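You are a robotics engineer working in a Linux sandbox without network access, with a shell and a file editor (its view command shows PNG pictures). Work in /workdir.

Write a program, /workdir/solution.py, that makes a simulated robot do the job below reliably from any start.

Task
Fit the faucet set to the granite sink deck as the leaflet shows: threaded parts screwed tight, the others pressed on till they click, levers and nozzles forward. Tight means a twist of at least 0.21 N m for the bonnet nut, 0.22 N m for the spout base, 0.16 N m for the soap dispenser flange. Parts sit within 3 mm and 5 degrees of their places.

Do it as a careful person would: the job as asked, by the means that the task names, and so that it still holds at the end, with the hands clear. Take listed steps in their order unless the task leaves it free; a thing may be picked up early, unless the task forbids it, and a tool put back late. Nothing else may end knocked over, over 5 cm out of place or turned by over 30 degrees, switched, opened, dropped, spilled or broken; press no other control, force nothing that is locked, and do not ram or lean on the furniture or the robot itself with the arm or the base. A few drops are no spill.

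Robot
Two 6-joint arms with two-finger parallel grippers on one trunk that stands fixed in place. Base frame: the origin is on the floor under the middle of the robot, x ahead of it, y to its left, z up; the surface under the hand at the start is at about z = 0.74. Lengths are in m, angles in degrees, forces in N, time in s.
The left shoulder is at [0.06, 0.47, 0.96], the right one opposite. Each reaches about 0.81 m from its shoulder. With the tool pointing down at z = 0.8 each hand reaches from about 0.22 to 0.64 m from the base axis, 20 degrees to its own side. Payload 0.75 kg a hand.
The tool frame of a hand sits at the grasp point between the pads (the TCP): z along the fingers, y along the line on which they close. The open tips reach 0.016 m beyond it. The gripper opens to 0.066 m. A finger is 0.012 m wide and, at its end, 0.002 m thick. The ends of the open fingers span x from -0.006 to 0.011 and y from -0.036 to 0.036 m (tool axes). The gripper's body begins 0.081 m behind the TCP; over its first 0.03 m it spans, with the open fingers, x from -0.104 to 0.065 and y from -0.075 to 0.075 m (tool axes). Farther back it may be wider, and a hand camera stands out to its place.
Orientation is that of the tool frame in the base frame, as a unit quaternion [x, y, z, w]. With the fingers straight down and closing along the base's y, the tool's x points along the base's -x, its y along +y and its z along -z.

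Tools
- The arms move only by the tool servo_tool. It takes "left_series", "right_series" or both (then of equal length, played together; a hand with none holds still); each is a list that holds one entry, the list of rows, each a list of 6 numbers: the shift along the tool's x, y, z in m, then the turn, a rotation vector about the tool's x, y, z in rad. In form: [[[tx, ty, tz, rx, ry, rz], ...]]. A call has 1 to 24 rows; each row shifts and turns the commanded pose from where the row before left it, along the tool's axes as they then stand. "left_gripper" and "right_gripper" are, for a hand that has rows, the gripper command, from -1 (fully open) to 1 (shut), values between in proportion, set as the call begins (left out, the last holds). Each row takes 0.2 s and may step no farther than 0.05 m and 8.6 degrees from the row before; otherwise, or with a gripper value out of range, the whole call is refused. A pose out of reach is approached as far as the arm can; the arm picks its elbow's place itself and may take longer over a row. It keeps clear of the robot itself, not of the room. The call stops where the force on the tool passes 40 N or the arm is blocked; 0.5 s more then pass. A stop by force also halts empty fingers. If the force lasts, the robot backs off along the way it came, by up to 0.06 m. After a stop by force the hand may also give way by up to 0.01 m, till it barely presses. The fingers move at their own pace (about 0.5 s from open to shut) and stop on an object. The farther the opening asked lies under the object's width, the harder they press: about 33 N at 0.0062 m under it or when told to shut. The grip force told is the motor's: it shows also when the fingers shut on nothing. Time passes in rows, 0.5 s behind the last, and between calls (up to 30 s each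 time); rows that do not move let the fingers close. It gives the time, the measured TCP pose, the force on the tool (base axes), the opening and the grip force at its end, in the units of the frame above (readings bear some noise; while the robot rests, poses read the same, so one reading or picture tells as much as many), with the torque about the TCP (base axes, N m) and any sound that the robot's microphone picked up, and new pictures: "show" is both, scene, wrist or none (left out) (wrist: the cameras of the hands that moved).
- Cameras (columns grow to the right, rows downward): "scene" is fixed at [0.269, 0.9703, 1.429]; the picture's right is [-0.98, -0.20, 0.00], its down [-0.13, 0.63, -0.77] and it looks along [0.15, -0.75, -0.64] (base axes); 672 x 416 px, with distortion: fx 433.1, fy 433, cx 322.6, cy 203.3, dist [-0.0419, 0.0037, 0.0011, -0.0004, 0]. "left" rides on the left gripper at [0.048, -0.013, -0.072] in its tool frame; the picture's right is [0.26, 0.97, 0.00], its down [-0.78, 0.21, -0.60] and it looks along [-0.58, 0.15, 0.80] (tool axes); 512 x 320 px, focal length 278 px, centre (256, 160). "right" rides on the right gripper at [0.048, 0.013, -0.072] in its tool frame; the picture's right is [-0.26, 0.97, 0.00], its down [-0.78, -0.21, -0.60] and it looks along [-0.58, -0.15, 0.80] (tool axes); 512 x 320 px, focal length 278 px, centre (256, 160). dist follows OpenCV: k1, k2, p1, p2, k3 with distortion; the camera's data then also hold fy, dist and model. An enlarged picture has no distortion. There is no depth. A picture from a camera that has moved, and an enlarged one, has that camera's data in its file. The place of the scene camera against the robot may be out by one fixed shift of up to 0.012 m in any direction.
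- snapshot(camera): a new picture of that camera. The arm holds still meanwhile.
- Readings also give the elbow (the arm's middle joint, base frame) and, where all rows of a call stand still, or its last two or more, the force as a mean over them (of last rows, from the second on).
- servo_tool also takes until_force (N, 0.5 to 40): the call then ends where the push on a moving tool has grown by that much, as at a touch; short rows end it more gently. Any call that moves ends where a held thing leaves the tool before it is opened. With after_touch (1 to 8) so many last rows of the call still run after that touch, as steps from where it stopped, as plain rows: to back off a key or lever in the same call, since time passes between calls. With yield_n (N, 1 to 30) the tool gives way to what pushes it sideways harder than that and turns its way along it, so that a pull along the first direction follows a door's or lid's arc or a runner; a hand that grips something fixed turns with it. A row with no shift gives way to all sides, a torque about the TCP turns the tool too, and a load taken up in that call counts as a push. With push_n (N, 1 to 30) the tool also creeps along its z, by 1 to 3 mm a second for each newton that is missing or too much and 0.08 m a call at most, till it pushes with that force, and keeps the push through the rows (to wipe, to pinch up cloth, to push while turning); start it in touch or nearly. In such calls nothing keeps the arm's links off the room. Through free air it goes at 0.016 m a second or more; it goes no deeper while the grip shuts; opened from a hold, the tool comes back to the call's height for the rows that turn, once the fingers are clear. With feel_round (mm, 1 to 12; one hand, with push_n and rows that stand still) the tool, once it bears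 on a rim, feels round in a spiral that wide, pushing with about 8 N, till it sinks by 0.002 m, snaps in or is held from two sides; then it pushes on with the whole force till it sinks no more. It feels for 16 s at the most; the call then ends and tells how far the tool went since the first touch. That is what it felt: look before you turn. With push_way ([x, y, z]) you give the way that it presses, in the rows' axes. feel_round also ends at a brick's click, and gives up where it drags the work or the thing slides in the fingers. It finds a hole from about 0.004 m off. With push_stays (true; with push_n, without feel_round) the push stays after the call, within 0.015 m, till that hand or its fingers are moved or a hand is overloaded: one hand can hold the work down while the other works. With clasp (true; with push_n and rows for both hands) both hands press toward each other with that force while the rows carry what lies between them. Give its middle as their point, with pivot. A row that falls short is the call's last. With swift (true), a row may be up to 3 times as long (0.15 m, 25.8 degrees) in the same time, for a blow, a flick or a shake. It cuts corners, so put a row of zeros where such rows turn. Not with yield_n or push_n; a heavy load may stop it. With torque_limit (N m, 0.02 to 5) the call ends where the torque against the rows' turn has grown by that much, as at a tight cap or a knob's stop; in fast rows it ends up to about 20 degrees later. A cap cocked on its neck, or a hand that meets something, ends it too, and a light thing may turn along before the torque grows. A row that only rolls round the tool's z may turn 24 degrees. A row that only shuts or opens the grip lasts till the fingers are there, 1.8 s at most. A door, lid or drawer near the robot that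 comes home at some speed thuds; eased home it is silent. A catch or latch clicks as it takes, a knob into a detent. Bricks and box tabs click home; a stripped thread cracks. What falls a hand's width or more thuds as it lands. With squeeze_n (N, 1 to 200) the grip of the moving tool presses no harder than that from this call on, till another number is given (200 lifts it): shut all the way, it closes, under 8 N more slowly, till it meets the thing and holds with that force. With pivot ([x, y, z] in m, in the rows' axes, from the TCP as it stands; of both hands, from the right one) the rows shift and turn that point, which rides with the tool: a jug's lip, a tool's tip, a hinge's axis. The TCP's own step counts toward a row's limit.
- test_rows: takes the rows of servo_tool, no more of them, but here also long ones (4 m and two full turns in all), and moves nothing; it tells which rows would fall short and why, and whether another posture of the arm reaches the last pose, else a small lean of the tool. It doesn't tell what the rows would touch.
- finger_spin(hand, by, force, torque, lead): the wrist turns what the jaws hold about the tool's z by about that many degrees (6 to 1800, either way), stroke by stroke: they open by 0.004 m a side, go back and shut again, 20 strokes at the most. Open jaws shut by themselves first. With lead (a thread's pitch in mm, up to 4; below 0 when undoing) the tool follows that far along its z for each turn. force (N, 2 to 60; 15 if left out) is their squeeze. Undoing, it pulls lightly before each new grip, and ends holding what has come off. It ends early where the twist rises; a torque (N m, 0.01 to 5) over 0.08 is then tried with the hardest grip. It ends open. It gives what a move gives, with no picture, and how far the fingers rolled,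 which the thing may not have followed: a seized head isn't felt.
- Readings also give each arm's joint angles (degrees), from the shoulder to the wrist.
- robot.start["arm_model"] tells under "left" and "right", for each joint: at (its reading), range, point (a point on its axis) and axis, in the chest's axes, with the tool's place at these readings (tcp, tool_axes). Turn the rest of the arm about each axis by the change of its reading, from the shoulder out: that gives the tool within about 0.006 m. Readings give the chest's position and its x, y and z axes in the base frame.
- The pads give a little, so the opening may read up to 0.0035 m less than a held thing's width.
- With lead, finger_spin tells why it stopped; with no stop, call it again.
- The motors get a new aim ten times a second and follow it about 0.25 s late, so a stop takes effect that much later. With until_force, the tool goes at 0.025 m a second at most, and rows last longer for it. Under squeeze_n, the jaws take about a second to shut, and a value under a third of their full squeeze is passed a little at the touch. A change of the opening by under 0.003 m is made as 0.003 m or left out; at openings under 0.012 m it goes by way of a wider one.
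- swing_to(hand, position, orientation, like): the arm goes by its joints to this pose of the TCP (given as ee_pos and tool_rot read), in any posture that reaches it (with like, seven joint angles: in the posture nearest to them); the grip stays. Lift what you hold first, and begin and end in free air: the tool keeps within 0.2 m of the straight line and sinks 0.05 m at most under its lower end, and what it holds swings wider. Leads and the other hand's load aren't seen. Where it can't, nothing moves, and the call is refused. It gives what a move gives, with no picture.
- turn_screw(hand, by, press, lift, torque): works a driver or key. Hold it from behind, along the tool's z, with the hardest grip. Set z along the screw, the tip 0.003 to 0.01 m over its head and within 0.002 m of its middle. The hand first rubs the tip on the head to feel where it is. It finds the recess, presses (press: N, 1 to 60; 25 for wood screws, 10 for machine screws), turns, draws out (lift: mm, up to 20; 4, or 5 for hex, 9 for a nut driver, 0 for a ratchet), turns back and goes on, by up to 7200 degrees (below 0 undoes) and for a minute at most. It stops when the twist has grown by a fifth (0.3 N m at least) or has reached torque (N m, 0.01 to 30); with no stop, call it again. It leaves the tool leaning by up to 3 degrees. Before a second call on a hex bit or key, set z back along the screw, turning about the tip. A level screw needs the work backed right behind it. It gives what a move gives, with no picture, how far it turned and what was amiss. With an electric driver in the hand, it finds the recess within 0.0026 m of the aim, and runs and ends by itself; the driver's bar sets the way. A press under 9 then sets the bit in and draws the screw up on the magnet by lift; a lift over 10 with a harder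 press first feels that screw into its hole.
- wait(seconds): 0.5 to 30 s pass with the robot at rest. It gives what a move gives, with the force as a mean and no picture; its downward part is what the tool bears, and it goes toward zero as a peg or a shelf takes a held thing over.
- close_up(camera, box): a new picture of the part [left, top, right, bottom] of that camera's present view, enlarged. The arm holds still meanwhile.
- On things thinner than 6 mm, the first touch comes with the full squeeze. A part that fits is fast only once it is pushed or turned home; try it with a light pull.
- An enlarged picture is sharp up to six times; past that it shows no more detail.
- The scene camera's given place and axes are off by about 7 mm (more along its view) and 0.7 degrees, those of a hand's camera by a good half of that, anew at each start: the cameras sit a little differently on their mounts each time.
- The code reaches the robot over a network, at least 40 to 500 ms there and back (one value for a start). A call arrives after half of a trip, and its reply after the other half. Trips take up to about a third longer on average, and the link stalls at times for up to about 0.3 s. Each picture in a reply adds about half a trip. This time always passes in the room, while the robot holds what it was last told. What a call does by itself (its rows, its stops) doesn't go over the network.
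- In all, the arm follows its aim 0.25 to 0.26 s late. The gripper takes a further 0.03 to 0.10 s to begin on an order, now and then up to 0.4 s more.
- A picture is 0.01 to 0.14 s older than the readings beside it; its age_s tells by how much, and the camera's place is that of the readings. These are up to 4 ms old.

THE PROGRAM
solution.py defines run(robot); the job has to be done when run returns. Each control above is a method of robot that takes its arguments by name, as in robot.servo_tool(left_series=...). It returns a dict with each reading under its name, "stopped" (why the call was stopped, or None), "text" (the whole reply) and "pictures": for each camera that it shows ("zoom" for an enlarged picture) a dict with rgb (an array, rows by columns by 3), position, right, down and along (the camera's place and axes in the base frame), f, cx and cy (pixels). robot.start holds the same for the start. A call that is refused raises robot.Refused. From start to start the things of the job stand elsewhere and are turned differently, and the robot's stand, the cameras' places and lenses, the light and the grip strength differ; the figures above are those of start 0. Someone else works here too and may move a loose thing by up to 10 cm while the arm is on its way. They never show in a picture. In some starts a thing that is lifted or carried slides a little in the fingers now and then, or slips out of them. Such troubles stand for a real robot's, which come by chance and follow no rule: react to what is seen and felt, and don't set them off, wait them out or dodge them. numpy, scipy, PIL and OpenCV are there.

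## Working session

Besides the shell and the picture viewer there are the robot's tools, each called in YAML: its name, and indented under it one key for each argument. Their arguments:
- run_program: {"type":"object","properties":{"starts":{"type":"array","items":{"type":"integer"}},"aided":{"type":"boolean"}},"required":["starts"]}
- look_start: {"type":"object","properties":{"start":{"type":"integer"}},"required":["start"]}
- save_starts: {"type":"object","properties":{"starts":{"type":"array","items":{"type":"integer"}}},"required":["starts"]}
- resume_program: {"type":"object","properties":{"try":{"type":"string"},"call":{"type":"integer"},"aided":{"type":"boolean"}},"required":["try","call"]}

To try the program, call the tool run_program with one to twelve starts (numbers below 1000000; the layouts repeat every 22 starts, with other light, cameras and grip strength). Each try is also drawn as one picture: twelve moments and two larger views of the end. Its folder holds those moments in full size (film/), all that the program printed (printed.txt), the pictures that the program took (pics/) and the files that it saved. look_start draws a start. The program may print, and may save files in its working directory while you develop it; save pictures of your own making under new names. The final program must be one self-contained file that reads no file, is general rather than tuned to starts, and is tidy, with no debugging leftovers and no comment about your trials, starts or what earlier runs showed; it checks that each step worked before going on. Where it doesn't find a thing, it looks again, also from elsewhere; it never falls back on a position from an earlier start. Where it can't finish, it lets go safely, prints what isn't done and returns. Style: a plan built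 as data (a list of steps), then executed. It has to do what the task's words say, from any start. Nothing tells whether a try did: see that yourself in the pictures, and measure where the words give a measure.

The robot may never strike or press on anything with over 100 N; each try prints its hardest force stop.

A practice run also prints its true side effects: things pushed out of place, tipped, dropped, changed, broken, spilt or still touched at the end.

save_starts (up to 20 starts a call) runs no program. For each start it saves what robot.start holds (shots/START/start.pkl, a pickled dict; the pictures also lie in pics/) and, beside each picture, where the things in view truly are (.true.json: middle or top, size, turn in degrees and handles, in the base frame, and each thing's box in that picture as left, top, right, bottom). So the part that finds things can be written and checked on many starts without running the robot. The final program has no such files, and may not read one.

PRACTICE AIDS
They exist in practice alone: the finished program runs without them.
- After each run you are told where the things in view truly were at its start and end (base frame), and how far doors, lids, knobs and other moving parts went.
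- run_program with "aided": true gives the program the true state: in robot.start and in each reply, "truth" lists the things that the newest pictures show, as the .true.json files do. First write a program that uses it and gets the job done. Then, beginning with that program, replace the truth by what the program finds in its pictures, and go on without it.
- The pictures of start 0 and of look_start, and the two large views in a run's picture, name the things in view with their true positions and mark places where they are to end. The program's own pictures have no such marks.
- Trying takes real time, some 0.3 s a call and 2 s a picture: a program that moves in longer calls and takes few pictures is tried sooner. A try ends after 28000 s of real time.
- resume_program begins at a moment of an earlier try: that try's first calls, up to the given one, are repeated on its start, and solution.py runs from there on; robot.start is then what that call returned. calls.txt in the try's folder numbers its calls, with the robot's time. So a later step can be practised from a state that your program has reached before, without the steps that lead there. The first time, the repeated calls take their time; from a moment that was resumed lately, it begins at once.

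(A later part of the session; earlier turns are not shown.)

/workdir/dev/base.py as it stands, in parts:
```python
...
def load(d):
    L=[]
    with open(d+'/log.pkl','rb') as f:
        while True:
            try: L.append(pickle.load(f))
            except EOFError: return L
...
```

```bash
cd /workdir && cat src/70_work.py src/72_survey.py
```

```text
# ---------------------------------------------------------------- handling parts

LIFTS = np.array([0, 25, 50, 90, 140, 200]) * MM
FOUND = 0.25
PADS = shift(3 * MM, 0, 9 * MM)


def raised(arm, tool, height):
    """A tool pose lifted by so much, and drawn towards the shoulder when it is lifted far."""
    inward = unit((arm.shoulder - tool[:3, 3]) * [1, 1, 0])
    return shift(*(height * UP + 0.6 * max(height - 0.05, 0) * inward)) @ tool


def corners(shape):
    return np.array(list(itertools.product(*zip(shape.low, shape.high))))


class Handler:
    """Moves one arm at a time, takes parts and lets go of them."""

    def __init__(self, robot):
        self.arms = [Arm(robot, "left"), Arm(robot, "right")]
        self.scene = Scene()
        self.router = Router(self.scene, self.arms)
        self.arm = None
        self.load = self.hold = self.grip = None

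    # -- getting about

    def use(self, arm):
        if self.arm is not arm:
            self.park()
        self.arm = arm

    def park(self):
        self.travel(shift(0.22, 0.55 * self.arm.side, 1.12) @ hand_down(0, 0))

    def clear(self, path, relief, margin=3):
        """Whether the hand and its load keep clear of all things along a path of joint vectors."""
        points = self.scene.hand.points(self.arm.gap)
        if self.load:
            points = np.vstack([points, apply(self.hold, self.load.shape.sparse)])
        else:
            points = np.vstack([points, self.scene.hand.points((1 - self.arm.grip) / 2 * GRIP_OPEN)[:-len(self.scene.hand.body)]])
        points = apply(self.arm.chain(path)[-1], points)
        return (points[..., 2].min() > relief.table + relief.margins[margin] and points[..., 0].min() > 0.02
                and not relief.touches(points, margin).any())

    def way_to(self, start, end, relief):
        """Via points that go up from the start, across and down to the end; None if there are none."""
        arm = self.arm
        ups, downs = ([q] + [arm.solve(raised(arm, arm.chain(q)[-1], lift), q) for lift in LIFTS[1:]] for q in (start, end))
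        for i, j in sorted(itertools.product(range(len(LIFTS)), repeat=2), key=sum):
            near = np.abs(ups[i] - downs[j]).max() < 15 * DEG
            if (all(arm.comfortable(q) for q in ups[1:i + 1] + downs[1:j + 1])
                    and self.clear(np.linspace(ups[i], downs[j], 30), relief, 2 if near else 3)):
                return ups[1:i + 1] + ups[i:i + 1] * (i > 0) + downs[j:j + 1] * (j > 0) + downs[j::-1]
        return None

    def travel(self, tool, **options):
        arm, relief = self.arm, self.scene.relief(self.load)
        end = arm.solve(tool)
        if np.isnan(end).any():
            raise Failed("out of reach")
        if not arm.aim_known:
            arm.swing(arm.goal)
        vias = self.way_to(arm.goal, end, relief)
        if vias is None:
            home = arm.solve(shift(0.3, 0.25 * arm.side, 1.1) @ hand_down(-0.5 * arm.side, 0.2))
            halves = self.way_to(arm.goal, home, relief), self.way_to(home, end, relief)
            if None in halves:
                raise Failed("no free way")
            vias = halves[0] + halves[1]
        arm.trim = np.zeros(3)
        arm.play(arm.legs(vias), **options)
        self.feel_load()
        if arm.cut_short:
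            raise Lost("the arm was stopped on its way")

    def standoff(self, tool):
        """The tool pose drawn back along the fingers until the hand is clear of all things."""
        relief = self.scene.relief()
        for distance in (0.025, 0.04, 0.06, 0.08, 0.11):
            back = tool @ shift(z=-distance)
            if self.clear(self.arm.solve(back, self.arm.solve(tool))[None], relief, 2):
                break
        return back

    # -- looking

    def lookout(self, tool, points, blockers=(), rises=(30, 50, 70, 100), margin=3):
        """A tool pose near the given one from which the camera sees the points past the fingers and the load."""
        arm, relief = self.arm, self.scene.relief(self.load)
        view = arm.sample.with_gap(arm.gap if self.load else (1 - arm.grip) / 2 * GRIP_OPEN)
        back = unit(tool[:3, 0] * [1, 1, 0])
        offsets = np.array(list(itertools.product(range(-45, 130, 15), range(-30, 35, 15), rises))) * MM
        offsets = offsets @ [back, np.cross(UP, back), UP]
        tools = shift(*offsets.T) @ tool
        merits = np.array([view.within(view.tool @ inverse(moved)).shows(points).mean() for moved in tools])
        merits -= 4 * np.linalg.norm(offsets, axis=1)
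        best, best_merit = None, -np.inf
        for moved, merit in zip(tools[np.argsort(-merits)], np.sort(merits)[::-1]):
            q = arm.solve(moved)
            if merit > best_merit and arm.comfortable(q) and self.clear(q[None], relief, margin):
                in_front = list(blockers) + ([(self.load.shape, moved @ self.hold)] if self.load else [])
                merit = view.within(view.tool @ inverse(moved)).shows(points, in_front).mean() - 4 * np.linalg.norm((moved - tool)[:3, 3])
                best, best_merit = (moved, merit) if merit > best_merit else (best, best_merit)
        if best is None:
            raise Failed("no place to look from")
        return best

    def look_at(self, thing, tool):
        """A view of the thing from near a tool pose."""
        points = apply(thing.pose, thing.shape.sparse)
        self.travel(self.lookout(tool, points[::len(points) // 60 + 1]), show="wrist")
        return self.arm.view()

    def sight(self, thing, view):
        """Corrects the pose of a resting thing."""
        lean = 0.2 if thing.pose[2, 2] > 0.999 and thing.kind != "spout" else 1.5
        pose, score = locate(thing.shape, thing.pose, [view], (3.5, 3.5, 0.8, lean, lean, 5),
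                             others=self.scene.around(thing.middle, thing))
        if score < FOUND:
            raise Lost(f"the {thing.kind} is not where it was")
        thing.pose = pose

    def measure_hold(self):
        """Finds how the load lies in the fingers."""
        arm, shape = self.arm, self.load.shape
        view = arm.view().enlarged(apply(arm.pose @ self.hold, corners(shape)))
        views = [view.within(view.tool)]
        kept, kept_score = locate(shape, self.hold, views, (1.2, 0.4, 1.2, 1, 1.5, 1), PADS)
        slid, slid_score = locate(shape, self.hold, views, (3.5, 0.4, 3.5, 1.5, 7, 2), PADS)
        self.hold = slid if slid_score > kept_score + 0.06 else kept
        if max(kept_score, slid_score) < FOUND:
            raise Failed(f"the {self.load.kind} lies badly in the fingers")

    def feel_load(self):
        if self.load and self.arm.gap < max(self.grip.width - 6, 2) * MM:
            kind, self.load = self.load.kind, None
            raise Lost(f"the {kind} is not in the fingers")

    # -- taking and letting go

    def grab(self, thing, move):
        """Closes the fingers on the thing; returns False if it has shifted so far that the move has to be planned anew."""
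        self.use(move.arm)
        arm, planned = self.arm, thing.pose @ move.grasp
        arm.set_gap(GRIP_OPEN)
        self.sight(thing, self.look_at(thing, planned))
        tool = thing.pose @ move.grasp
        if np.linalg.norm((tool - planned)[:3, 3]) > 5 * MM:
            return False
        arm.set_gap(move.grip.gap)
        self.travel(self.standoff(tool))
        arm.approach(tool, tool[:3, 2])
        if arm.cut_short or (arm.target - arm.pose)[:3, 3] @ tool[:3, 2] > 5 * MM:
            raise Lost(f"the fingers met something on their way to the {thing.kind}")
        arm.fingers(move.grip.shut * MM)
        self.load, self.hold, self.grip = thing, inverse(arm.pose) @ thing.pose, move.grip
        self.hold[1, 3] = inverse(move.grasp)[1, 3]
        self.feel_load()
        return True

    def lift(self):
        self.arm.glide(shift(z=0.048) @ self.arm.target, step=0.008, show="wrist")
        self.feel_load()
        self.measure_hold()

    def let_go(self):
        arm = self.arm
        self.load.pose, self.load = arm.pose @ self.hold, None
        arm.fingers(self.grip.gap)
        if not arm.aim_known:
            arm.swing(arm.q)
        arm.glide(self.standoff(arm.target), step=0.008)

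    def set_down(self, pose):
        thing, tool = self.load, pose @ inverse(self.hold)
        self.travel(shift(z=0.03) @ tool)
        self.arm.approach(shift(z=-MM) @ tool, -UP)
        self.let_go()
        thing.pose = shift(*((thing.pose - pose)[:3, 3] * [1, 1, 0])) @ pose
# ---------------------------------------------------------------- surveying the table

HEADROOM = 0.215
RECOGNISED = 0.27


class Surveyor(Handler):
    """Looks over the whole table, and finds the deck and the parts."""

    def __init__(self, robot):
        super().__init__(robot)
        self.random = np.random.default_rng(0)

    def outlooks(self, arm, targets, tilts, sweep):
        """Tool poses high over the table from which the camera looks at the targets, as far as the arm can take them."""
        count = len(targets)
        tools = hand_down(self.random.uniform(-sweep, sweep, count) * DEG, self.random.uniform(*tilts, count) * DEG)
        tools = tools @ turn(0, self.random.uniform(-15, 15, count) * DEG)
        cameras, body = tools @ inverse(arm.sample.tool) @ arm.sample.pose, apply(tools, self.scene.hand.points(GRIP_OPEN))
        sight = unit(cameras[:, :3, 2] - 0.15 * cameras[:, :3, 1])
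        distance = (HEADROOM + 0.025 + cameras[:, 2, 3] - body[..., 2].min(1)) / np.maximum(-sight[:, 2], 0.1)
        places = targets - distance[:, None] * sight - cameras[:, :3, 3]
        tools = shift(*places.T) @ tools
        q, ahead = arm.solve(tools), body[..., 0] + places[:, :1]
        farthest = np.where(np.abs(places[:, 1] + 0.38) < 0.1, 0.78, 0.68)
        return tools[arm.comfortable(q) & (np.abs(q[:, 0]) < 100 * DEG) & (q[:, 2] < 145 * DEG) & (places[:, 1] * arm.side > -0.12)
                     & (distance < 0.62) & (ahead.max(1) < farthest) & (ahead.min(1) > 0.08)]

    def viewpoints(self, arm, varied):
        """Tool poses that look steeply down on all of an arm's side; if varied, also slanting ones for the calibration."""
        grid = np.array(list(itertools.product(np.arange(0.24, 0.77, 0.04), np.arange(-0.08, 0.7, 0.04) * arm.side, [TABLE])))
        grid = grid[grid[:, 1] > -0.56]
        chosen = []
        for x, y, tilt in itertools.product((0.38, 0.58), (-0.03, 0.15, 0.33), (-25, 5, 30)) if varied else ():
            chosen += list(self.outlooks(arm, np.tile([x, y * arm.side, TABLE], (150, 1)), (tilt - 14, tilt + 14), 120)[:1])
        offered = np.concatenate([self.outlooks(arm, grid, (-60, 0), 180) for _ in range(6)])
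        worth = np.array([arm.sample.within(arm.sample.tool @ inverse(tool)).shows(grid) * unit(tool[:3, 3] + 0.07 * UP - grid)[:, 2] ** 8
                          for tool in [*chosen, *offered]])
        seen, worth = 0.05 + worth[:len(chosen)].sum(0), worth[len(chosen):]
        for _ in range(9 if varied else 13):
            best = np.log(seen + worth).sum(1).argmax()
            chosen.append(offered[best])
            seen, worth[best] = seen + worth[best], 0
        return chosen

    def tour(self, varied=False):
        """Views of the whole table from both hands."""
        views = []
        for arm in sorted(self.arms, key=lambda arm: arm is not self.arm):
            self.use(arm)
            arm.set_gap(GRIP_OPEN)
            tools = self.viewpoints(arm, varied)
            while tools:
                nearest = np.abs(arm.solve(np.array(tools)) - arm.goal).max(1).argmin()
                self.travel(tools.pop(nearest), show="wrist", rest=3)
                views.append(arm.view())
        return views

    def calibrate(self):
        """Finds the errors of the arms and the height of the table; returns the views taken and the points seen in them."""
        calibration, self.scene.table = Calibration(self.arms), TABLE + HEADROOM - 0.02
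        for self.arm in self.arms:
            self.park()
        for _ in range(3):
            for view in self.tour(varied=True):
                calibration.add(view)
            if calibration.adjust():
                heights = calibration.points[:, 2] - DECK_HEIGHT
                self.scene.table = np.median(heights[np.abs(heights - TABLE) < 0.014])
                return calibration.views, calibration.points
        raise Failed("the cameras can't be calibrated")

    def find_deck(self, overview, views):
        scene, deck = self.scene, self.scene.shapes["deck"]
        if not scene.things:
            scene.add("deck", np.eye(4))
            for kind, y in STATIONS.items():
                scene.add(kind, shift(y=y * MM))
        rough = [confirm(deck, pose, views, (3, 3, 1, 0.1, 0.1, 1))
                 for pose in overview.search(deck, turned(deck, shift(z=DECK_HEIGHT), math.pi), 3)]
        moved = max(rough, key=MERIT)[1] @ turn(2, [0, math.pi]) @ inverse(scene.first("deck").pose)
        merit, moved = max((confirm(scene.assembly(), pose, views, (2, 2, 1, 0.01, 0.01, 0.5), count=10) for pose in moved), key=MERIT)
        if merit < RECOGNISED:
            raise Lost("the deck can't be found")
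        for thing in scene.on_deck():
            thing.pose = moved @ thing.pose
        scene.table = scene.first("deck").pose[2, 3] - DECK_HEIGHT

    def find_leaflet(self, points):
        """Puts a board through the feature points that rise behind the deck."""
        offsets = points - self.scene.first("deck").middle
        points = near = points[(np.abs(offsets - [0.25, 0, 0.13]) < [0.19, 0.4, 0.15]).all(1)]
        for limit in (0.05, 0.02, 0.008, 0.004):
            if len(near) < 20:
                return
            middle = near.mean(0)
            normal = np.linalg.svd(near - middle, full_matrices=False)[2][2]
            near = points[np.abs((points - middle) @ normal) < limit]
        normal *= np.sign(normal[2])
        pose = shift(*middle) @ turn(2, math.atan2(-normal[1], -normal[0])) @ turn(1, -math.acos(normal[2]))
        across = np.percentile(apply(inverse(pose), near)[:, 1], [3, 97]).mean()
        self.scene.add("leaflet", pose @ shift((self.scene.table - middle[2]) / pose[2, 0], across), loose=True)

    def candidates(self, kind, overview, oddness):
        """Poses at which a kind of thing may be, each with how unusual it is."""
        shape, found = self.scene.shapes[kind], []
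        if kind in ("tray", "stand"):
            return [(pose, 0) for pose in overview.search(shape, turned(shape, np.eye(4), math.pi), 3)]
        if family(kind) in SLOTS:
            holder, x, y, z = SLOTS[family(kind)]
            slots = [thing.pose @ turn(2, end) @ shift(-x * MM, side * MM, z * MM) for thing in self.scene.things if thing.kind == holder
                     for end in (0, math.pi) for side in {y, -y}]
            found = [(slot @ turn(2, yaw * DEG), 0) for slot in slots for yaw in (range(-48, 49, 6) if kind == "spout" else [0])]
        for rest, odd in rest_poses(kind, shape) if oddness or not found else ():
            if odd <= oddness:
                period = 2 * math.pi if family(kind) in KEYED or abs(rest[2, 2]) < 0.99 else math.pi / 3 if kind == "nut" else 0
                found += [(pose, odd) for pose in overview.search(shape, turned(shape, rest, period), 5)]
        return found

    def recognise(self, wanted, views, offers):
        """Adds the wanted kinds to the scene at the offered (kind, pose, oddness) that match best; returns those still wanted."""
        scene, rated = self.scene, []
        for kind, pose, oddness in offers:
            shape = scene.shapes[kind]
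            others = scene.around(apply(pose, shape.middle[None])[0])
            lean = 0.05 if pose[2, 2] > 0.999 and kind != "spout" else 1.5
            fits = [confirm(shape, pose, views, (2.5, 2.5, 1, lean, lean, 4), others)]
            if kind == "sprayer" and fits[0][0] > 0.17:
                fits += [confirm(shape, rolled, views, (3, 3, 1, 6, 6, 4), others) for rolled in fits[0][1] @ turn(2, SPINS[::6])]
            merit, pose = max(fits, key=MERIT)
            rated.append((merit - 0.03 * oddness, Thing(kind, shape, pose, True)))
        wanted = list(wanted)
        for merit, thing in sorted(rated, key=MERIT, reverse=True):
            holder = SLOTS.get(family(thing.kind), [None])[0]
            if merit > RECOGNISED and thing.kind in wanted and not any(thing.overlaps(other) for other in scene.things if other.kind != holder):
                wanted.remove(thing.kind)
                scene.things.append(thing)
                thing.merit = merit
        return wanted

    def find_all(self, views, parts, points=None):
        """Finds the deck, the tray, the stand and the parts anew; returns the kinds that it could not find."""
        scene, overview = self.scene, Overview(views, self.scene.table)
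        earlier = [thing for thing in scene.things if thing.loose and thing.kind != "leaflet"]
        scene.things = [thing for thing in scene.things if thing not in earlier]
        self.find_deck(overview, views)
        if points is not None:
            self.find_leaflet(points)
        self.recognise(["tray", "stand"], views, [(kind, *offer) for kind in ("tray", "stand") for offer in self.candidates(kind, overview, 0)])
        overview.blot_out([thing for thing in scene.things if thing.shape.radius > 0.1])
        parts = self.recognise(parts, views, [(thing.kind, thing.pose, 0) for thing in earlier if thing.kind in parts])
        for oddness in (1,) if earlier else (0, 1):
            parts = self.recognise(parts, views, [(kind, *offer) for kind in sorted(set(parts)) for offer in self.candidates(kind, overview, oddness)])
        return parts

    def survey(self, parts):
        """Looks over the table, and again from other places while any of the parts is missing."""
        scene = self.scene
        views, points = (self.tour(), None) if scene.things else self.calibrate()
        missing = self.find_all(views, parts, points)
        for _ in range(2):
            if missing:
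                views += self.tour()
                missing = self.find_all(views, parts)
        if missing:
            raise Failed("not found: " + ", ".join(missing))
        if scene.area is None:
            scene.area = np.vstack([apply(thing.pose, thing.shape.sparse)[:, :2] for thing in scene.things if thing.kind != "sprayer"])
```

```bash
cd /workdir && cat src/75_plan.py src/80_fitter.py dev/harness.py solution.py dev/lib.py dev/o.sh dev/ed.py
```

```text
# ---------------------------------------------------------------- the plan

@dataclass(frozen=True)
class Step:
    """A part and its station, and how it is fastened there.

    Three heights over the deck (mm) tell where the part first meets its seat, how far it slides in under a
    light touch, and where it is home. It is screwed to a twist (N m), or pressed with up to a push (N), till it
    clicks if it has a catch. A part that the fingers can't follow all the way is released over its seat (mm).
    """
    part: str
    station: str
    entry: float
    slides: float
    seat: float
    twist: float = 0.0
    push: float = 33.0
    clicks: bool = False
    release: float = 0.0


PLAN = [
    Step("gasket", "spout stud", 25, 12, 0, push=8, release=5),
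    Step("blue cartridge", "cold valve", 22, 18.5, 1),
    Step("red cartridge", "hot valve", 22, 18.5, 1),
    Step("spout base", "spout stud", 25, 8, 3, twist=0.22),
    Step("nut", "cold valve", 25, 21, 13, twist=0.21),
    Step("nut", "hot valve", 25, 21, 13, twist=0.21),
    Step("escutcheon", "cold valve", 29, 0, 0, push=12),
    Step("escutcheon", "hot valve", 29, 0, 0, push=12),
    Step("cold lever", "cold valve", 57, 43, 37, clicks=True),
    Step("hot lever", "hot valve", 57, 43, 37, clicks=True),
    Step("blue button", "cold valve", 69, 65.5, 62, clicks=True),
    Step("red button", "hot valve", 69, 65.5, 62, clicks=True),
    Step("cap", "air gap body", 34, 28, 22, clicks=True),
    Step("cover", "air gap body", 38, 8, 0, clicks=True),
    Step("flange", "soap stud", 15, 8, 0, twist=0.16),
    Step("holder", "sprayer hole", 0, -8, -14, clicks=True),
    Step("pump", "soap stud", 4, -28, -28, push=10),
    Step("pump head", "soap stud", 50, 45, 39, clicks=True),
    Step("sprayer", "sprayer hole", 26, -4, -4, push=10),
    Step("spout", "spout stud", 43, 19, 14, clicks=True),
]
# ---------------------------------------------------------------- fitting parts to the deck

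TWIST_FRICTION = 0.1


class Fitter(Surveyor):

    def home(self, step):
        return self.scene.first("deck").pose @ shift(0, STATIONS[step.station] * MM, step.seat * MM)

    def follow_deck(self, views, point, others=()):
        """Corrects the place of the deck and of all on it by views of a point's surroundings; returns the correction."""
        error, score = locate(self.scene.assembly(), np.eye(4), views, (2, 2, 1.2, 0.15, 0.15, 0.4), shift(*point), others)
        if 0 < score < FOUND:
            raise Lost("the deck is not where it was")
        moved = shift(*apply(error, point[None])[0]) @ turn(2, heading(error)) @ shift(*-point)
        for thing in self.scene.on_deck():
            thing.pose = moved @ thing.pose
        return moved

    def headroom(self, step):
        """Height over its seat from which a part is clear of all that stands at its station."""
        home = self.home(step)
        return max(apply(thing.pose, thing.shape.surface)[:, 2].max() for thing in self.scene.things
                   if not thing.loose and np.linalg.norm((thing.pose - home)[:2, 3]) < 0.01) - home[2, 3]

    def line_up(self, step, goal):
        """Brings the load near its seat, and returns the goal as seen from there."""
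        arm, mouth = self.arm, shift(z=self.headroom(step)) @ goal
        rim = apply(mouth, lathe((14, -8), (14, 0), (7, 0), sides=12)[0].reshape(-1, 3))
        self.travel(self.lookout(mouth @ inverse(self.hold), rim, rises=(20, 35, 50, 65), margin=1), show="wrist")
        view = arm.view()
        self.measure_hold()
        return self.follow_deck([view, view.enlarged(rim)], mouth[:3, 3], [(self.load.shape, view.tool @ self.hold)]) @ goal

    def enter(self, step, seat):
        """Feels for the mouth of the seat with light touches, and returns the tool's seated pose as felt, or None."""
        arm, top, entry = self.arm, self.headroom(step), (step.entry - step.seat) * MM
        inside = ((step.entry + step.slides) / 2 - step.seat) * MM
        stops = np.r_[top + 0.018, np.linspace(top + 0.01, entry + 0.004, 2 + int((top - entry) / 0.008))]
        spots = np.stack(np.meshgrid(*[np.linspace(-5, 5, 21) * MM] * 2), -1)
        chance, spot = np.exp(-0.5 * (spots ** 2).sum(-1) / (1.3 * MM) ** 2), np.zeros(2)
        for _ in range(5):
            aim = shift(*spot) @ seat
            for height in stops:
                arm.glide(shift(z=height) @ aim, step=0.006)
                if (arm.pose - arm.target)[2, 3] > 6 * MM:
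                    break
                arm.learn_trim((0.7, 0.7, 0.5))
            tried = (arm.pose - seat)[:2, 3]
            if self.press(aim, 8, inside - 1.2 * MM) < inside:
                return shift(*(arm.pose - seat)[:2, 3]) @ seat
            chance *= 1 - 0.85 * np.exp(-(((spots - tried) ** 2).sum(-1) / (1.3 * MM) ** 2) ** 2)
            spot = spots.reshape(-1, 2)[ndimage.gaussian_filter(chance, 2).argmax()]
            arm.push = 0
            arm.glide(shift(z=top + 0.024) @ aim)
        return None

    def press(self, seat, force, depth=-1):
        """Pushes straight down until the tool is below the depth or sinks no more; returns its height over the seat.

        What the tool stays behind its command is asked of the joints as a force, so that the push does not slant.
        """
        arm = self.arm
        now, trim, clicks = arm.pose[2, 3] - seat[2, 3], arm.trim, arm.clicks
        height = min(arm.target[2, 3] - seat[2, 3] - arm.push * arm.give, now)
        for _ in range(40):
            before, limit = now, now - 0.003 - force * arm.give
            height = max(height - 0.004 - min(arm.push, 4) * arm.give, limit)
            level = max(height, now - 0.003)
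            arm.learn_trim((0.55, 0.55, 0))
            arm.push = (level - height) / arm.give + 0.1
            arm.glide(shift(z=level) @ seat, step=0.003)
            now = arm.pose[2, 3] - seat[2, 3]
            if arm.cut_short or arm.clicks > clicks or now < depth or height == limit and before - now < 0.4 * MM:
                break
        arm.trim = trim
        self.feel_load()
        return now

    def ease(self):
        """Takes the push off."""
        arm = self.arm
        arm.push = 0
        arm.glide(shift(z=(arm.pose - arm.target)[2, 3] - MM) @ arm.target)

    def stroke(self, pose):
        """The least and the greatest angle by which the hand can go round a part at this pose."""
        arm, hand, relief = self.arm, self.scene.hand, self.scene.relief(self.load)
        angles = np.arange(-130, 131, 5) * DEG
        tools = pose @ turn(2, angles) @ inverse(self.hold)
        q = arm.solve(tools, arm.goal)
        free = arm.comfortable(q) & np.isfinite(relief.crowding(apply(tools, hand.points(self.grip.gap)), hand.margins))
        smooth = np.abs(np.diff(q, axis=0)).max(1) < 16 * DEG
        low = high = len(angles) // 2
        while high - low < 24:
            ways = [(abs(q[new, 5]), new) for new, link in ((low - 1, low - 1), (high + 1, high))
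                    if 0 <= new < len(angles) and free[new] and smooth[link]]
            if not ways:
                break
            low, high = min(low, min(ways)[1]), max(high, min(ways)[1])
        return angles[low], angles[high]

    def screw(self, step, seat):
        """Turns the load home stroke by stroke, then tightens it in small steps; returns the twist reached."""
        arm = self.arm
        self.press(seat, 3)
        self.ease()
        pose = shift(z=2 * MM) @ seat @ self.hold
        low, high = self.stroke(pose)
        period = 2 * math.pi / self.grip.sides if self.grip.sides else 5 * DEG

        def go_round(start, end, height=0.0, pace=7.5 * DEG, **options):
            angles = np.linspace(start, end, int(abs(end - start) / pace) + 2)[1:]
            arm.play(arm.through(shift(z=height) @ pose @ turn(2, angles) @ inverse(self.hold)), **options)

        def regrip(start, end):
            arm.fingers(self.grip.gap)
            if not arm.aim_known:
                arm.swing(arm.solve(pose @ turn(2, start) @ inverse(self.hold), arm.goal))
            go_round(start, end)
            arm.learn_trim((0.5, 0.5, 0.5))
            arm.fingers(0)
            return end

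        angle, turned, twists = 0.0, 0.0, None
        while turned < 5.5 * 2 * math.pi:
            if angle < low + DEG or not arm.aim_known:
                angle = regrip(angle, angle + (high - angle + DEG) // period * period)
            elif twists is None:
                go_round(angle, low, -1.5 * MM, 6 * DEG, rest=0, torque_limit=0.15)
                reached = heading(inverse(pose) @ arm.pose @ self.hold) if arm.cut_short else low
                angle, turned, twists = reached, turned + max(angle - reached, 5 * DEG), [] if arm.cut_short else None
            else:
                go_round(angle, angle - 3 * DEG, -MM, rest=1)
                angle, twists = angle - 3 * DEG, twists + [arm.torque[2] - TWIST_FRICTION]
                if twists[-1] > 1.7 * step.twist or len(twists) > 12 and max(twists) > 1.15 * step.twist:
                    return max(twists)
                if len(twists) > 12:
                    twists = None
        raise Failed("the thread does not take")

    def insert(self, step, goal):
        """Sets the load into the mouth of its seat, and returns the tool's seated pose."""
        for _ in range(3):
            goal = self.line_up(step, goal)
            seat = self.enter(step, goal @ inverse(self.hold))
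            if seat is not None:
                return seat
        raise Failed(f"the {step.part} does not go in")

    def straighten(self, step, thing):
        """Turns a part in its seat towards the front."""
        move = self.router.next_turn(thing, self.home(step))
        if self.grab(thing, move):
            arm, start, angle = self.arm, self.arm.target, heading(inverse(thing.pose) @ move.pose)
            angles = np.linspace(0, angle, int(abs(angle) / (4 * DEG)) + 3)[1:]
            arm.play(arm.through(thing.pose @ turn(2, angles) @ inverse(thing.pose) @ start))
            self.let_go()

    def check(self, step, thing):
        """Looks at a part on its station, and returns its height over its seat and its turn from forward."""
        view = self.look_at(thing, self.arm.target)
        self.follow_deck([view], thing.pose[:3, 3], [(thing.shape, thing.pose)])
        home = self.home(step)
        expected = home @ turn(2, heading(inverse(home) @ thing.pose))
        views, others = [view, view.enlarged(apply(expected, corners(thing.shape)))], self.scene.around(thing.middle, thing)
        thing.pose, score = locate(thing.shape, expected, views, (0.4, 0.4, 3, 0.7, 0.7, 4), expected, others)
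        if score < FOUND:
            raise Lost(f"the {step.part} is not on its station")
        return (thing.pose - home)[2, 3], heading(inverse(home) @ thing.pose) if family(step.part) in KEYED else 0.0
"""dev wrappers: log of calls, overlays of fits, state snapshots"""
import lib
from lib import *
from draw import overlay,sheet
import os
class H:
    out=None;tiles=[];robot=None;t0=time.time();nsheet=0
def say(*a):
    print(*a,file=H.out,flush=True)
def fmt(x,k=1000,n=1): return '['+' '.join(f'{v*k:.{n}f}' for v in np.ravel(x))+']'
def start(robot):
    H.out=open('out.txt','w');H.robot=Log(robot);H.tiles=[];H.nsheet=0;return H.robot
def flush():
    if H.tiles:
        x=y=h=0;W=1500;S=np.zeros((4000,W,3),np.uint8)
        for im in H.tiles:
            if x+im.shape[1]>W: x=0;y+=h+3;h=0
            S[y:y+im.shape[0],x:x+im.shape[1]]=im[:,:W];x+=im.shape[1]+3;h=max(h,im.shape[0])
        Image.fromarray(S[:y+h]).save(f'sheet{H.nsheet:02d}.jpg',quality=88);H.nsheet+=1;H.tiles=[]
def tile(im,text=None):
    im=np.ascontiguousarray(im).copy()
    if text: cv2.putText(im,text,(3,12),0,.42,(255,255,0),1)
    H.tiles.append(im)
    if sum(t.shape[0]*t.shape[1] for t in H.tiles)>1500*900: flush()
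NAMES={}
_locate=lib.locate
def locate_(shape,pose,views,spread,frame=None,others=(),**k):
    p,s=_locate(shape,pose,views,spread,frame,others,**k)
    if H.out and not getattr(H,'quiet',False):
        n=NAMES.get(id(shape),'deck+');c=shape.middle if frame is None or n!='deck+' else frame[:3,3];m=apply(p,c[None])[0]-apply(pose,c[None])[0]
        say(f'   fit {n} {spread[0]} score {s:.2f} moved {fmt(m)} turned {fmt(Rotation.from_matrix(p[:3,:3]@pose[:3,:3].T).as_rotvec(),1/DEG)} -> {fmt(p[:3,3])}')
        if spread[0]==3.5 and spread[1]<1 and s<getattr(H,'last',0)+.06: return p,s
        H.last=s
        try: tile(overlay(shape,p,views[-1],size=240,others=others,text=f'{H.base+H.robot.n} {n} {s:.2f}'))
        except Exception as e: say('overlay',e)
    return p,s
lib.locate=locate_;locate=locate_
_call=Arm.call
def call_(self,rows,**o):
    goal=self.target;r=_call(self,rows,**o);e=to_step(inverse(goal)@self.pose)
    extra=[l for l in r['text'].split('\n') if not l.startswith(('left_','right_','time_s','chest','left joints allow','right joints allow','stops so far'))]
    say(f'{H.base+H.robot.n} t{r["time_s"]:.0f} {self.name[0]} n{len(rows)} {({k:(np.round(v,2).tolist() if k in("push_way","pivot") else v) for k,v in o.items() if k!="show"} or "")} at {fmt(self.pose[:3,3])} err {fmt(self.pose[:3,3]-goal[:3,3])} {fmt(goal[:3,:3]@e[3:],1/DEG)} F{fmt(self.force,1,0)} T{fmt(self.torque,1,2)} gap {self.gap*1e3:.1f}'+(f' push {self.push:.0f}' if self.push else ''),' | '.join(x for x in extra if x.strip())[:300])
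    return r
Arm.call=call_
def names(w):
    for k,s in w.scene.shapes.items(): NAMES[id(s)]=k
def scene_zoom(P,size=.08,text=''):
    c=H.robot.start['pictures']['scene'];d=np.array(P)-c['position'];z=d@c['along'];u=c['cx']+c['f']*(d@c['right'])/z;v=c['cy']+c['f']*(d@c['down'])/z;h=max(size*c['f']/z/2,30)
    r=H.robot.close_up(camera='scene',box=[int(u-1.6*h),int(v-h),int(u+1.6*h),int(v+h)]);im=r['pictures']['zoom']['rgb']
    tile(cv2.resize(im,None,fx=240/im.shape[0],fy=240/im.shape[0],interpolation=cv2.INTER_AREA),f'{H.robot.n} {text}')
def wide(v,text=''):
    tile(cv2.resize(v.rgb[::-1,::-1],(384,240),interpolation=cv2.INTER_AREA),f'{H.robot.n} {text}')
def worker1(robot,cls):
    from world1 import world1
    w=cls(robot);w.scene=world1();w.router=Router(w.scene,w.arms);names(w)
    for a,e in zip(w.arms,pickle.load(open('/workdir/tmp/cal10.pkl','rb'))[0]): a.errors=e;a.goal=a.q
    yy,ss=np.meshgrid(np.arange(-.12,.33,.01),np.arange(0,.3,.01));w.scene.clutter=np.c_[.73+.5*ss.ravel(),yy.ravel(),.74+.87*ss.ravel()]
    for a in w.arms: a.swing(a.solve(shift(.22,.55*a.side,1.12)@hand_down(0,0)))
    return w
def resumed(robot,number):
    """fills in what robot.start lacks after a resume"""
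    first=pickle.load(open(f'/workdir/shots/{number}/start.pkl','rb'))
    H.first=first;robot.start={**first,**robot.start,'pictures':first['pictures']}
def snap(w,tag):
    th=w.scene.things
    S=dict(call=H.base+H.robot.n,things=[(t.kind,t.pose,t.loose) for t in th],arm=w.arm and w.arm.name,load=w.load and th.index(w.load),hold=w.hold,grip=w.grip and w.grip.__dict__,
           scene={k:v for k,v in w.scene.__dict__.items() if k not in('shapes','hand','things')},arms=[{k:getattr(a,k) for k in('errors','goal','way','trim','push','aim','aim_known','grip')} for a in w.arms])
    pickle.dump(S,open(f'snap_{tag}.pkl','wb'));say('SNAP',tag,S['call'])
H.base=0
def restore(robot,cls,fn):
    S=pickle.load(open('/workdir/runs/'+fn,'rb'));w=cls(robot);names(w);w.scene.__dict__.update(S['scene']);H.base=S['call']
    for k,p,l in S['things']: w.scene.add(k,p,l)
    for a,d in zip(w.arms,S['arms']):
        a.__dict__.update(d);a.sample=Arm(Fake(H.first),a.name).sample;a.sample.arm=a
        if a.name==S['arm']: w.arm=a
    if S['load'] is not None: w.load=w.scene.things[S['load']];w.hold=S['hold'];w.grip=Grip(**{k:v for k,v in S['grip'].items() if k!='place'})
    return w
def side_look(w,P,size=.04,dist=.16,tilts=(62,55,48),text='',yaws=(0,-15,15,-30,30,-45,45,-60,60),px=400):
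    a=w.arm;P=np.array(P);rel=w.scene.relief(w.load)
    for tilt in tilts:
      for yaw in yaws:
        for dd in(dist,dist*1.3,dist*1.7):
          R=hand_down(yaw*DEG,tilt*DEG);d=R[:3,:3]@unit(np.array([-.25,.1*a.side,.95]))
          T=shift(*(P-d*dd-R[:3,:3]@[.048,-.013*a.side,-.072]))@R;q=a.solve(T)
          if a.comfortable(q) and w.clear(q[None],rel):
            try: w.travel(T,show='wrist')
            except Failed: continue
            v=a.view().enlarged(P+size/2*np.vstack([np.eye(3),-np.eye(3)]));H.robot.note('tag',('side',text,P))
            tile(cv2.resize(v.rgb[::-1,::-1],None,fx=px/v.rgb.shape[0],fy=px/v.rgb.shape[0]),f'{H.robot.n} {text}');return v
    say('no side look',text)

def truth(w,name):
    return [(t['centre'],t['foot_top_z'],t['yaw'],t['tilt']) for t in w.arm.reply.get('truth',[]) if name in t['name']]
def bring(w,step,th=None):
    th=th or min((t for t in w.scene.things if t.kind==step.part and t.loose),key=lambda t:np.linalg.norm(t.middle-w.home(step)[:3,3]))
    while True:
        m=w.router.next_move(th,shift(z=step.release*MM)@w.home(step),bool(step.twist));say('MOVE',th.kind,m.arm.name,m.final,round(m.cost,1),m.grip.low,fmt(m.pose[:3,3]),'tilt',fmt((th.pose@m.grasp)[:3,2],1,2),fmt((m.pose@m.grasp)[:3,2],1,2),f'real {time.time()-H.t0:.0f}')
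        if not w.grab(th,m): continue
        w.lift()
        say('hold',fmt(to_step(m.grasp@w.hold)[:3]),fmt(to_step(m.grasp@w.hold)[3:],1/DEG),truth(w,step.part.split()[-1])[-1:])
        if m.final: m.pose=shift(z=-step.release*MM)@m.pose;return th,m
        w.set_down(m.pose)

def do(w,step,force=33):
    say('STEP',step.part,step.station)
    th,m=bring(w,step);seat=w.insert(step,m.pose);say('ENTERED at',fmt((w.arm.pose-seat)[2,3]))
    if step.twist: say('TWIST',w.screw(step,seat))
    else: say('pressed to',w.press(seat,step.push,step.release*MM+.002 if step.release else -.012)*1e3);w.ease()
    say('tool says seat',step.seat+(w.arm.pose-seat)[2,3]*1e3)
    w.let_go();w.arm.set_gap(GRIP_OPEN)
    try:
        for _ in range(4):
            h,y=w.check(step,th);say(f'CHECK seat {step.seat+h*1e3:.1f} yaw {y/DEG:.1f}',truth(w,step.part.split()[-1]))
            if abs(y)<2.5*DEG: break
            w.straighten(step,th);w.arm.set_gap(GRIP_OPEN)
    except Failed as e: say('CHECK failed',e)
    say('TRUTH',truth(w,step.part.split()[-1]));th.pose=w.home(step)@turn(2,0 if family(step.part) in KEYED else heading(inverse(w.home(step))@th.pose));th.loose=False
    snap(w,str(PLAN.index(step)))
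import sys; sys.path.insert(0,'/workdir/dev')
from harness import *
def run(robot):
    robot=start(robot);w=Fitter(robot);w.scene.table=TABLE+HEADROOM-.02;rng=np.random.default_rng(int(abs(robot.start['left_ee_pos'][0])*1e5))
    try:
        for a in w.arms:
            w.arm=a;w.travel(shift(.22,.55*a.side,1.12)@hand_down(0,0))
        for a in w.arms[::-1]:
            w.use(a)
            for t in viewpoints(a,w.scene.hand,rng): w.travel(t,show='wrist',rest=3)
        w.use(w.arms[1]);robot.snapshot(camera='scene')
    except Failed as e: say('FAILED',e)
"""loads src/*.py into one namespace, plus dev helpers"""
import glob,pickle,sys,time,json
for _f in sorted(glob.glob('/workdir/src/*.py')): exec(compile(open(_f).read(),_f,'exec'))
np.set_printoptions(suppress=True, precision=4, linewidth=200)
from PIL import Image
sys.path.insert(0,'/workdir/dev')
from base import Log,load
class Fake:
    def __init__(s,start): s.start=start
def replay(d):
    """arms and views of a logged run"""
    L=load(d);first=L[0][2]
    if 'arm_model' not in first or 'left' not in first['pictures']:
        f=pickle.load(open('/workdir/shots/%s/start.pkl'%d.rstrip('/').split('start')[-1],'rb'));first={**f,**first,'pictures':f['pictures']}
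    rb=Fake(first);arms=[Arm(rb,'left'),Arm(rb,'right')];A={a.name:a for a in arms};V=[];tag=None;cam=None
    for i,(n,k,r) in enumerate(L):
        if n=='note':
            if k=='tag': tag=r
            continue
        if 'left_ee_pos' in r:
            for a in arms: a.note(r)
        for c,p in r['pictures'].items():
            h=k.get('camera') if c=='zoom' else c
            if h in A:
                v=View(A[h],p);v.zoom=c=='zoom';v.tag=tag;v.truth=r.get('truth');v.i=i;V.append(v)
    return arms,V,L
#!/bin/bash
# usage: o.sh run [from] [to] : compact log
f=$(ls -d /workdir/runs/$1*|head -1)/out.txt
awk -v a=${2:-0} -v b=${3:-99999} '{if($2 ~ /^t[0-9]+$/) n=$1} n>=a && n<=b' $f | sed -E 's/ T\[[^]]*\]//; s/(err \[[^]]*\]) \[[^]]*\]/\1/; s/ +at / /; s/ t[0-9]+ / /; s/ +$//' | cut -c1-${W:-170}
def sub(f,a,b,n=1):
    s=open('/workdir/'+f).read();assert s.count(a)>=1,(f,a[:60]);assert n is None or s.count(a)==n,(f,a[:60],s.count(a));open('/workdir/'+f,'w').write(s.replace(a,b))
def between(f,a,b,new):
    s=open('/workdir/'+f).read();i=s.index(a);j=s.index(b,i+1) if b else len(s);open('/workdir/'+f,'w').write(s[:i]+new+s[j:])
```

```bash
cd /workdir && cat dev/base.py dev/draw.py tmp/d0.py tmp/d4.py; ls runs/031_start0; ls shots/0 shots/0/pics; cat shots/0/pics/*scene.true.json | python3 -c "
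import json,sys
d=json.load(sys.stdin)
for t in (d if isinstance(d,list) else d['things']): print(t)" | cut -c1-260
```

```text
import numpy as np, pickle, math
from scipy.spatial.transform import Rotation as Rot
np.set_printoptions(suppress=True, precision=4, linewidth=200)
DOWN=Rot.from_quat([0,1,0,0]).as_matrix()
def rz(d): return Rot.from_euler('z',d,degrees=True).as_matrix()
def ry(d): return Rot.from_euler('y',d,degrees=True).as_matrix()
def rx(d): return Rot.from_euler('x',d,degrees=True).as_matrix()
def ori(yaw=0,pitch=0,roll=0): return rz(yaw)@ry(-pitch)@rx(roll)@DOWN
class Log:
    """wraps robot and logs all replies"""
    def __init__(s,robot):
        s.r=robot; s.start=robot.start; s.Refused=robot.Refused; s.f=open('log.pkl','wb'); s.n=0
        pickle.dump(('start',{},robot.start),s.f); s.f.flush()
    def __getattr__(s,name):
        def call(**k):
            r=getattr(s.r,name)(**k); s.n+=1
            pickle.dump((name,k,r),s.f); s.f.flush()
            return r
        return call
    def note(s,tag,data):
        pickle.dump(('note',tag,data),s.f); s.f.flush()
def load(d):
    L=[]
    with open(d+'/log.pkl','rb') as f:
        while True:
            try: L.append(pickle.load(f))
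            except EOFError: return L
class Arm:
    def __init__(s,robot,h):
        s.robot=robot;s.h=h;s.take(robot.start);s.cp=s.p.copy();s.cR=s.R.copy()
    def take(s,r):
        h=s.h; s.last=r
        s.p=np.array(r[h+'_ee_pos']);s.R=Rot.from_quat(r[h+'_tool_rot']).as_matrix();s.q=np.array(r[h+'_joint angles']);s.F=np.array(r[h+'_wrist_force']);s.gap=r[h+'_finger_gap']
        return r
    def swing(s,p,R,**k):
        r=s.take(s.robot.swing_to(hand=s.h,position=[float(x) for x in p],orientation=[float(x) for x in Rot.from_matrix(R).as_quat()],**k)); s.cp=np.array(p,float);s.cR=R.copy(); return r
    def go(s,p,R=None,step=0.04,rest=1,**k):
        p=np.array(p,float); R=s.cR if R is None else R
        w=Rot.from_matrix(s.cR.T@R).as_rotvec()
        n=int(max(1,math.ceil(np.linalg.norm(p-s.cp)/step),math.ceil(np.degrees(np.linalg.norm(w))/8)))
        rows=[];Rc=s.cR.copy();d=(p-s.cp)/n
        for i in range(n):
            rows.append([*map(float,Rc.T@d),*map(float,w/n)]);Rc=Rc@Rot.from_rotvec(w/n).as_matrix()
        rows+=[[0.]*6]*rest
        for i in range(0,len(rows),24):
            r=s.take(s.robot.servo_tool(**{s.h+'_series':[rows[i:i+24]]},**k))
            if r['stopped']: print('STOP',r['stopped'])
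        s.cp=p;s.cR=R.copy(); return r
from lib import *
def overlay(shape,pose,v,size=300,others=(),extra=(),text=None,pad=1.15,upright=True):
    P=apply(pose,shape.points[shape.outline(apply(inverse(pose),v.eye[None])[0])]);p=v.project(P)[0]
    p=np.clip(p,0,v.size);c=(p.min(0)+p.max(0))/2;h=max((p.max(0)-p.min(0)).max()/2*pad,8);s=size/2/h*(-1 if upright else 1)
    M=np.array([[s,0,size/2-c[0]*s],[0,s,size/2-c[1]*s]]);im=cv2.warpAffine(v.rgb,M,(size,size),flags=cv2.INTER_CUBIC)
    for (sh,po),col in zip([(shape,pose)]+list(extra),[(255,0,255),(0,255,255),(255,255,0),(255,128,0)]*9):
        P=apply(po,sh.points[sh.outline(apply(inverse(po),v.eye[None])[0])]);P=P[v.shows(P,others)]
        for x in (v.project(P)[0]*s+M[:,2])[::2]: cv2.circle(im,tuple(np.rint(x*16).astype(int).tolist()),7,col,-1,cv2.LINE_AA,4)
    if text: cv2.putText(im,text,(3,12),0,.42,(255,255,0),1)
    return im
def sheet(ims,W=1500,fn='tmp/a.png'):
    x=y=h=0;S=np.zeros((6000,W,3),np.uint8)
    for im in ims:
        if x+im.shape[1]>W: x=0;y+=h+3;h=0
        S[y:y+im.shape[0],x:x+im.shape[1]]=im[:,:W];x+=im.shape[1]+3;h=max(h,im.shape[0])
    Image.fromarray(S[:y+h]).save('/workdir/'+fn)
import sys;sys.path.insert(0,'dev')
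from harness import *
def survey_data(d):
    arms,V,L=replay('runs/'+d);E,P,T=pickle.load(open(f'runs/{d}/cal.pkl','rb'))
    for a,e in zip(arms,E): a.errors=e
    V=V[2:]
    for v in V: v.locate();v.clear=v.free_of_fingers()
    z=P[:,2][np.abs(P[:,2]-.808)<.012];return arms,V,P,T,np.median(z)-.068
from d0 import *
for d in sys.argv[1:]:
  arms,V,P,T,table=survey_data(d);t=time.time();w=Fitter(arms[0].robot);w.scene.table=table;print('\n'+d)
  print('MISSING',w.find_all(V,[s.part for s in PLAN],P),round(time.time()-t),' '.join(f'{x.kind} {x.merit:.2f};' for x in w.scene.things[8:]))
  ims=[]
  for th in w.scene.things[7:]:
    others=w.scene.around(th.middle,th);ims.append(overlay(th.shape,th.pose,best_views(V,apply(th.pose,th.shape.points),others,1)[0],size=120,others=others,text=th.kind))
    if th.kind in('spout',):
        h=inverse(w.scene.first('stand' if th.kind=='spout' else 'tray').pose)@th.pose;print(th.kind,fmt(h[:3,3]),end=' ')
  pickle.dump((w.scene.table,[(t.kind,t.pose,t.loose) for t in w.scene.things]),open(f'runs/{d}/things.pkl','wb'))
  sheet(ims,fn=f'tmp/{d}.png');print(fmt(w.scene.first('deck').pose[:3,3]),heading(w.scene.first('deck').pose)/DEG)
import resource;print(resource.getrusage(0).ru_maxrss/1e3)
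cal.pkl
calls.txt
film
film.png
log.pkl
out.txt
pics
printed.txt
solution.py
things.pkl
shots/0:
pics
start.pkl

shots/0/pics:
000_left.json
000_left.png
000_left.true.json
000_right.json
000_right.png
000_right.true.json
000_scene.json
000_scene.png
000_scene.true.json
{'name': 'granite sink deck', 'centre': [0.615, 0.182, 0.791], 'size': [0.48, 0.11, 0.102], 'yaw': 91.0, 'tilt': 0, 'foot_top_z': [0.74, 0.842], 'box': [196, 120, 294, 260]}
{'name': 'red faucet cartridge', 'centre': [0.498, -0.139, 0.796], 'size': [0.023, 0.023, 0.056], 'yaw': -86.0, 'tilt': 0, 'foot_top_z': [0.768, 0.824], 'box': [323, 111, 330, 127]}
{'name': 'handle escutcheon', 'centre': [0.33, 0.446, 0.758], 'size': [0.05, 0.05, 0.036], 'yaw': -55.0, 'tilt': 0, 'foot_top_z': [0.74, 0.776], 'box': [339, 281, 366, 312]}
{'name': 'blue faucet cartridge', 'centre': [0.502, -0.195, 0.796], 'size': [0.023, 0.023, 0.056], 'yaw': -86.0, 'tilt': 0, 'foot_top_z': [0.768, 0.824], 'box': [327, 102, 332, 118]}
{'name': 'handle escutcheon', 'centre': [0.309, -0.009, 0.758], 'size': [0.05, 0.05, 0.036], 'yaw': 180.0, 'tilt': 0, 'foot_top_z': [0.74, 0.776], 'box': [375, 154, 394, 174]}
{'name': 'spout gasket', 'centre': [0.383, -0.174, 0.787], 'size': [0.052, 0.052, 0.003], 'yaw': -86.0, 'tilt': 0, 'foot_top_z': [0.786, 0.789], 'box': [358, 116, 375, 125]}
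{'name': 'soap pump', 'centre': [0.468, -0.317, 0.748], 'size': [0.022, 0.022, 0.078], 'yaw': 33.0, 'tilt': 81, 'foot_top_z': [0.729, 0.768], 'box': [341, 100, 350, 114]}
{'name': 'side sprayer', 'centre': [0.343, 0.552, 0.754], 'size': [0.03, 0.052, 0.111], 'yaw': 39.0, 'tilt': 89, 'foot_top_z': [0.737, 0.77], 'box': [316, 314, 349, 375]}
{'name': 'bonnet nut', 'centre': [0.482, 0.012, 0.748], 'size': [0.032, 0.037, 0.016], 'yaw': 140.0, 'tilt': 0, 'foot_top_z': [0.74, 0.756], 'box': [315, 157, 328, 169]}
{'name': 'hot lever handle', 'centre': [0.409, 0.396, 0.756], 'size': [0.03, 0.079, 0.032], 'yaw': 167.0, 'tilt': 0, 'foot_top_z': [0.74, 0.772], 'box': [308, 252, 330, 282]}
{'name': 'red index button', 'centre': [0.442, -0.143, 0.779], 'size': [0.022, 0.022, 0.019], 'yaw': -86.0, 'tilt': 0, 'foot_top_z': [0.77, 0.789], 'box': [342, 123, 349, 129]}
{'name': 'bonnet nut', 'centre': [0.378, 0.0, 0.748], 'size': [0.032, 0.037, 0.016], 'yaw': -85.0, 'tilt': 0, 'foot_top_z': [0.74, 0.756], 'box': [353, 159, 367, 171]}
{'name': 'cold lever handle', 'centre': [0.455, 0.124, 0.756], 'size': [0.03, 0.079, 0.032], 'yaw': 143.0, 'tilt': 0, 'foot_top_z': [0.74, 0.772], 'box': [310, 175, 336, 193]}
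{'name': 'blue index button', 'centre': [0.446, -0.199, 0.779], 'size': [0.022, 0.022, 0.019], 'yaw': -86.0, 'tilt': 0, 'foot_top_z': [0.77, 0.789], 'box': [343, 113, 350, 119]}
{'name': 'spout base', 'centre': [0.368, 0.254, 0.76], 'size': [0.052, 0.052, 0.04], 'yaw': 39.0, 'tilt': 0, 'foot_top_z': [0.74, 0.78], 'box': [337, 214, 360, 239]}
{'name': 'gooseneck spout', 'centre': [0.585, 0.524, 0.848], 'size': [0.027, 0.136, 0.202], 'yaw': -88.0, 'tilt': 1, 'foot_top_z': [0.745, 0.951], 'handles': [[0.639, 0.526, 0.848]], 'box': [164, 232, 240, 301]}
```

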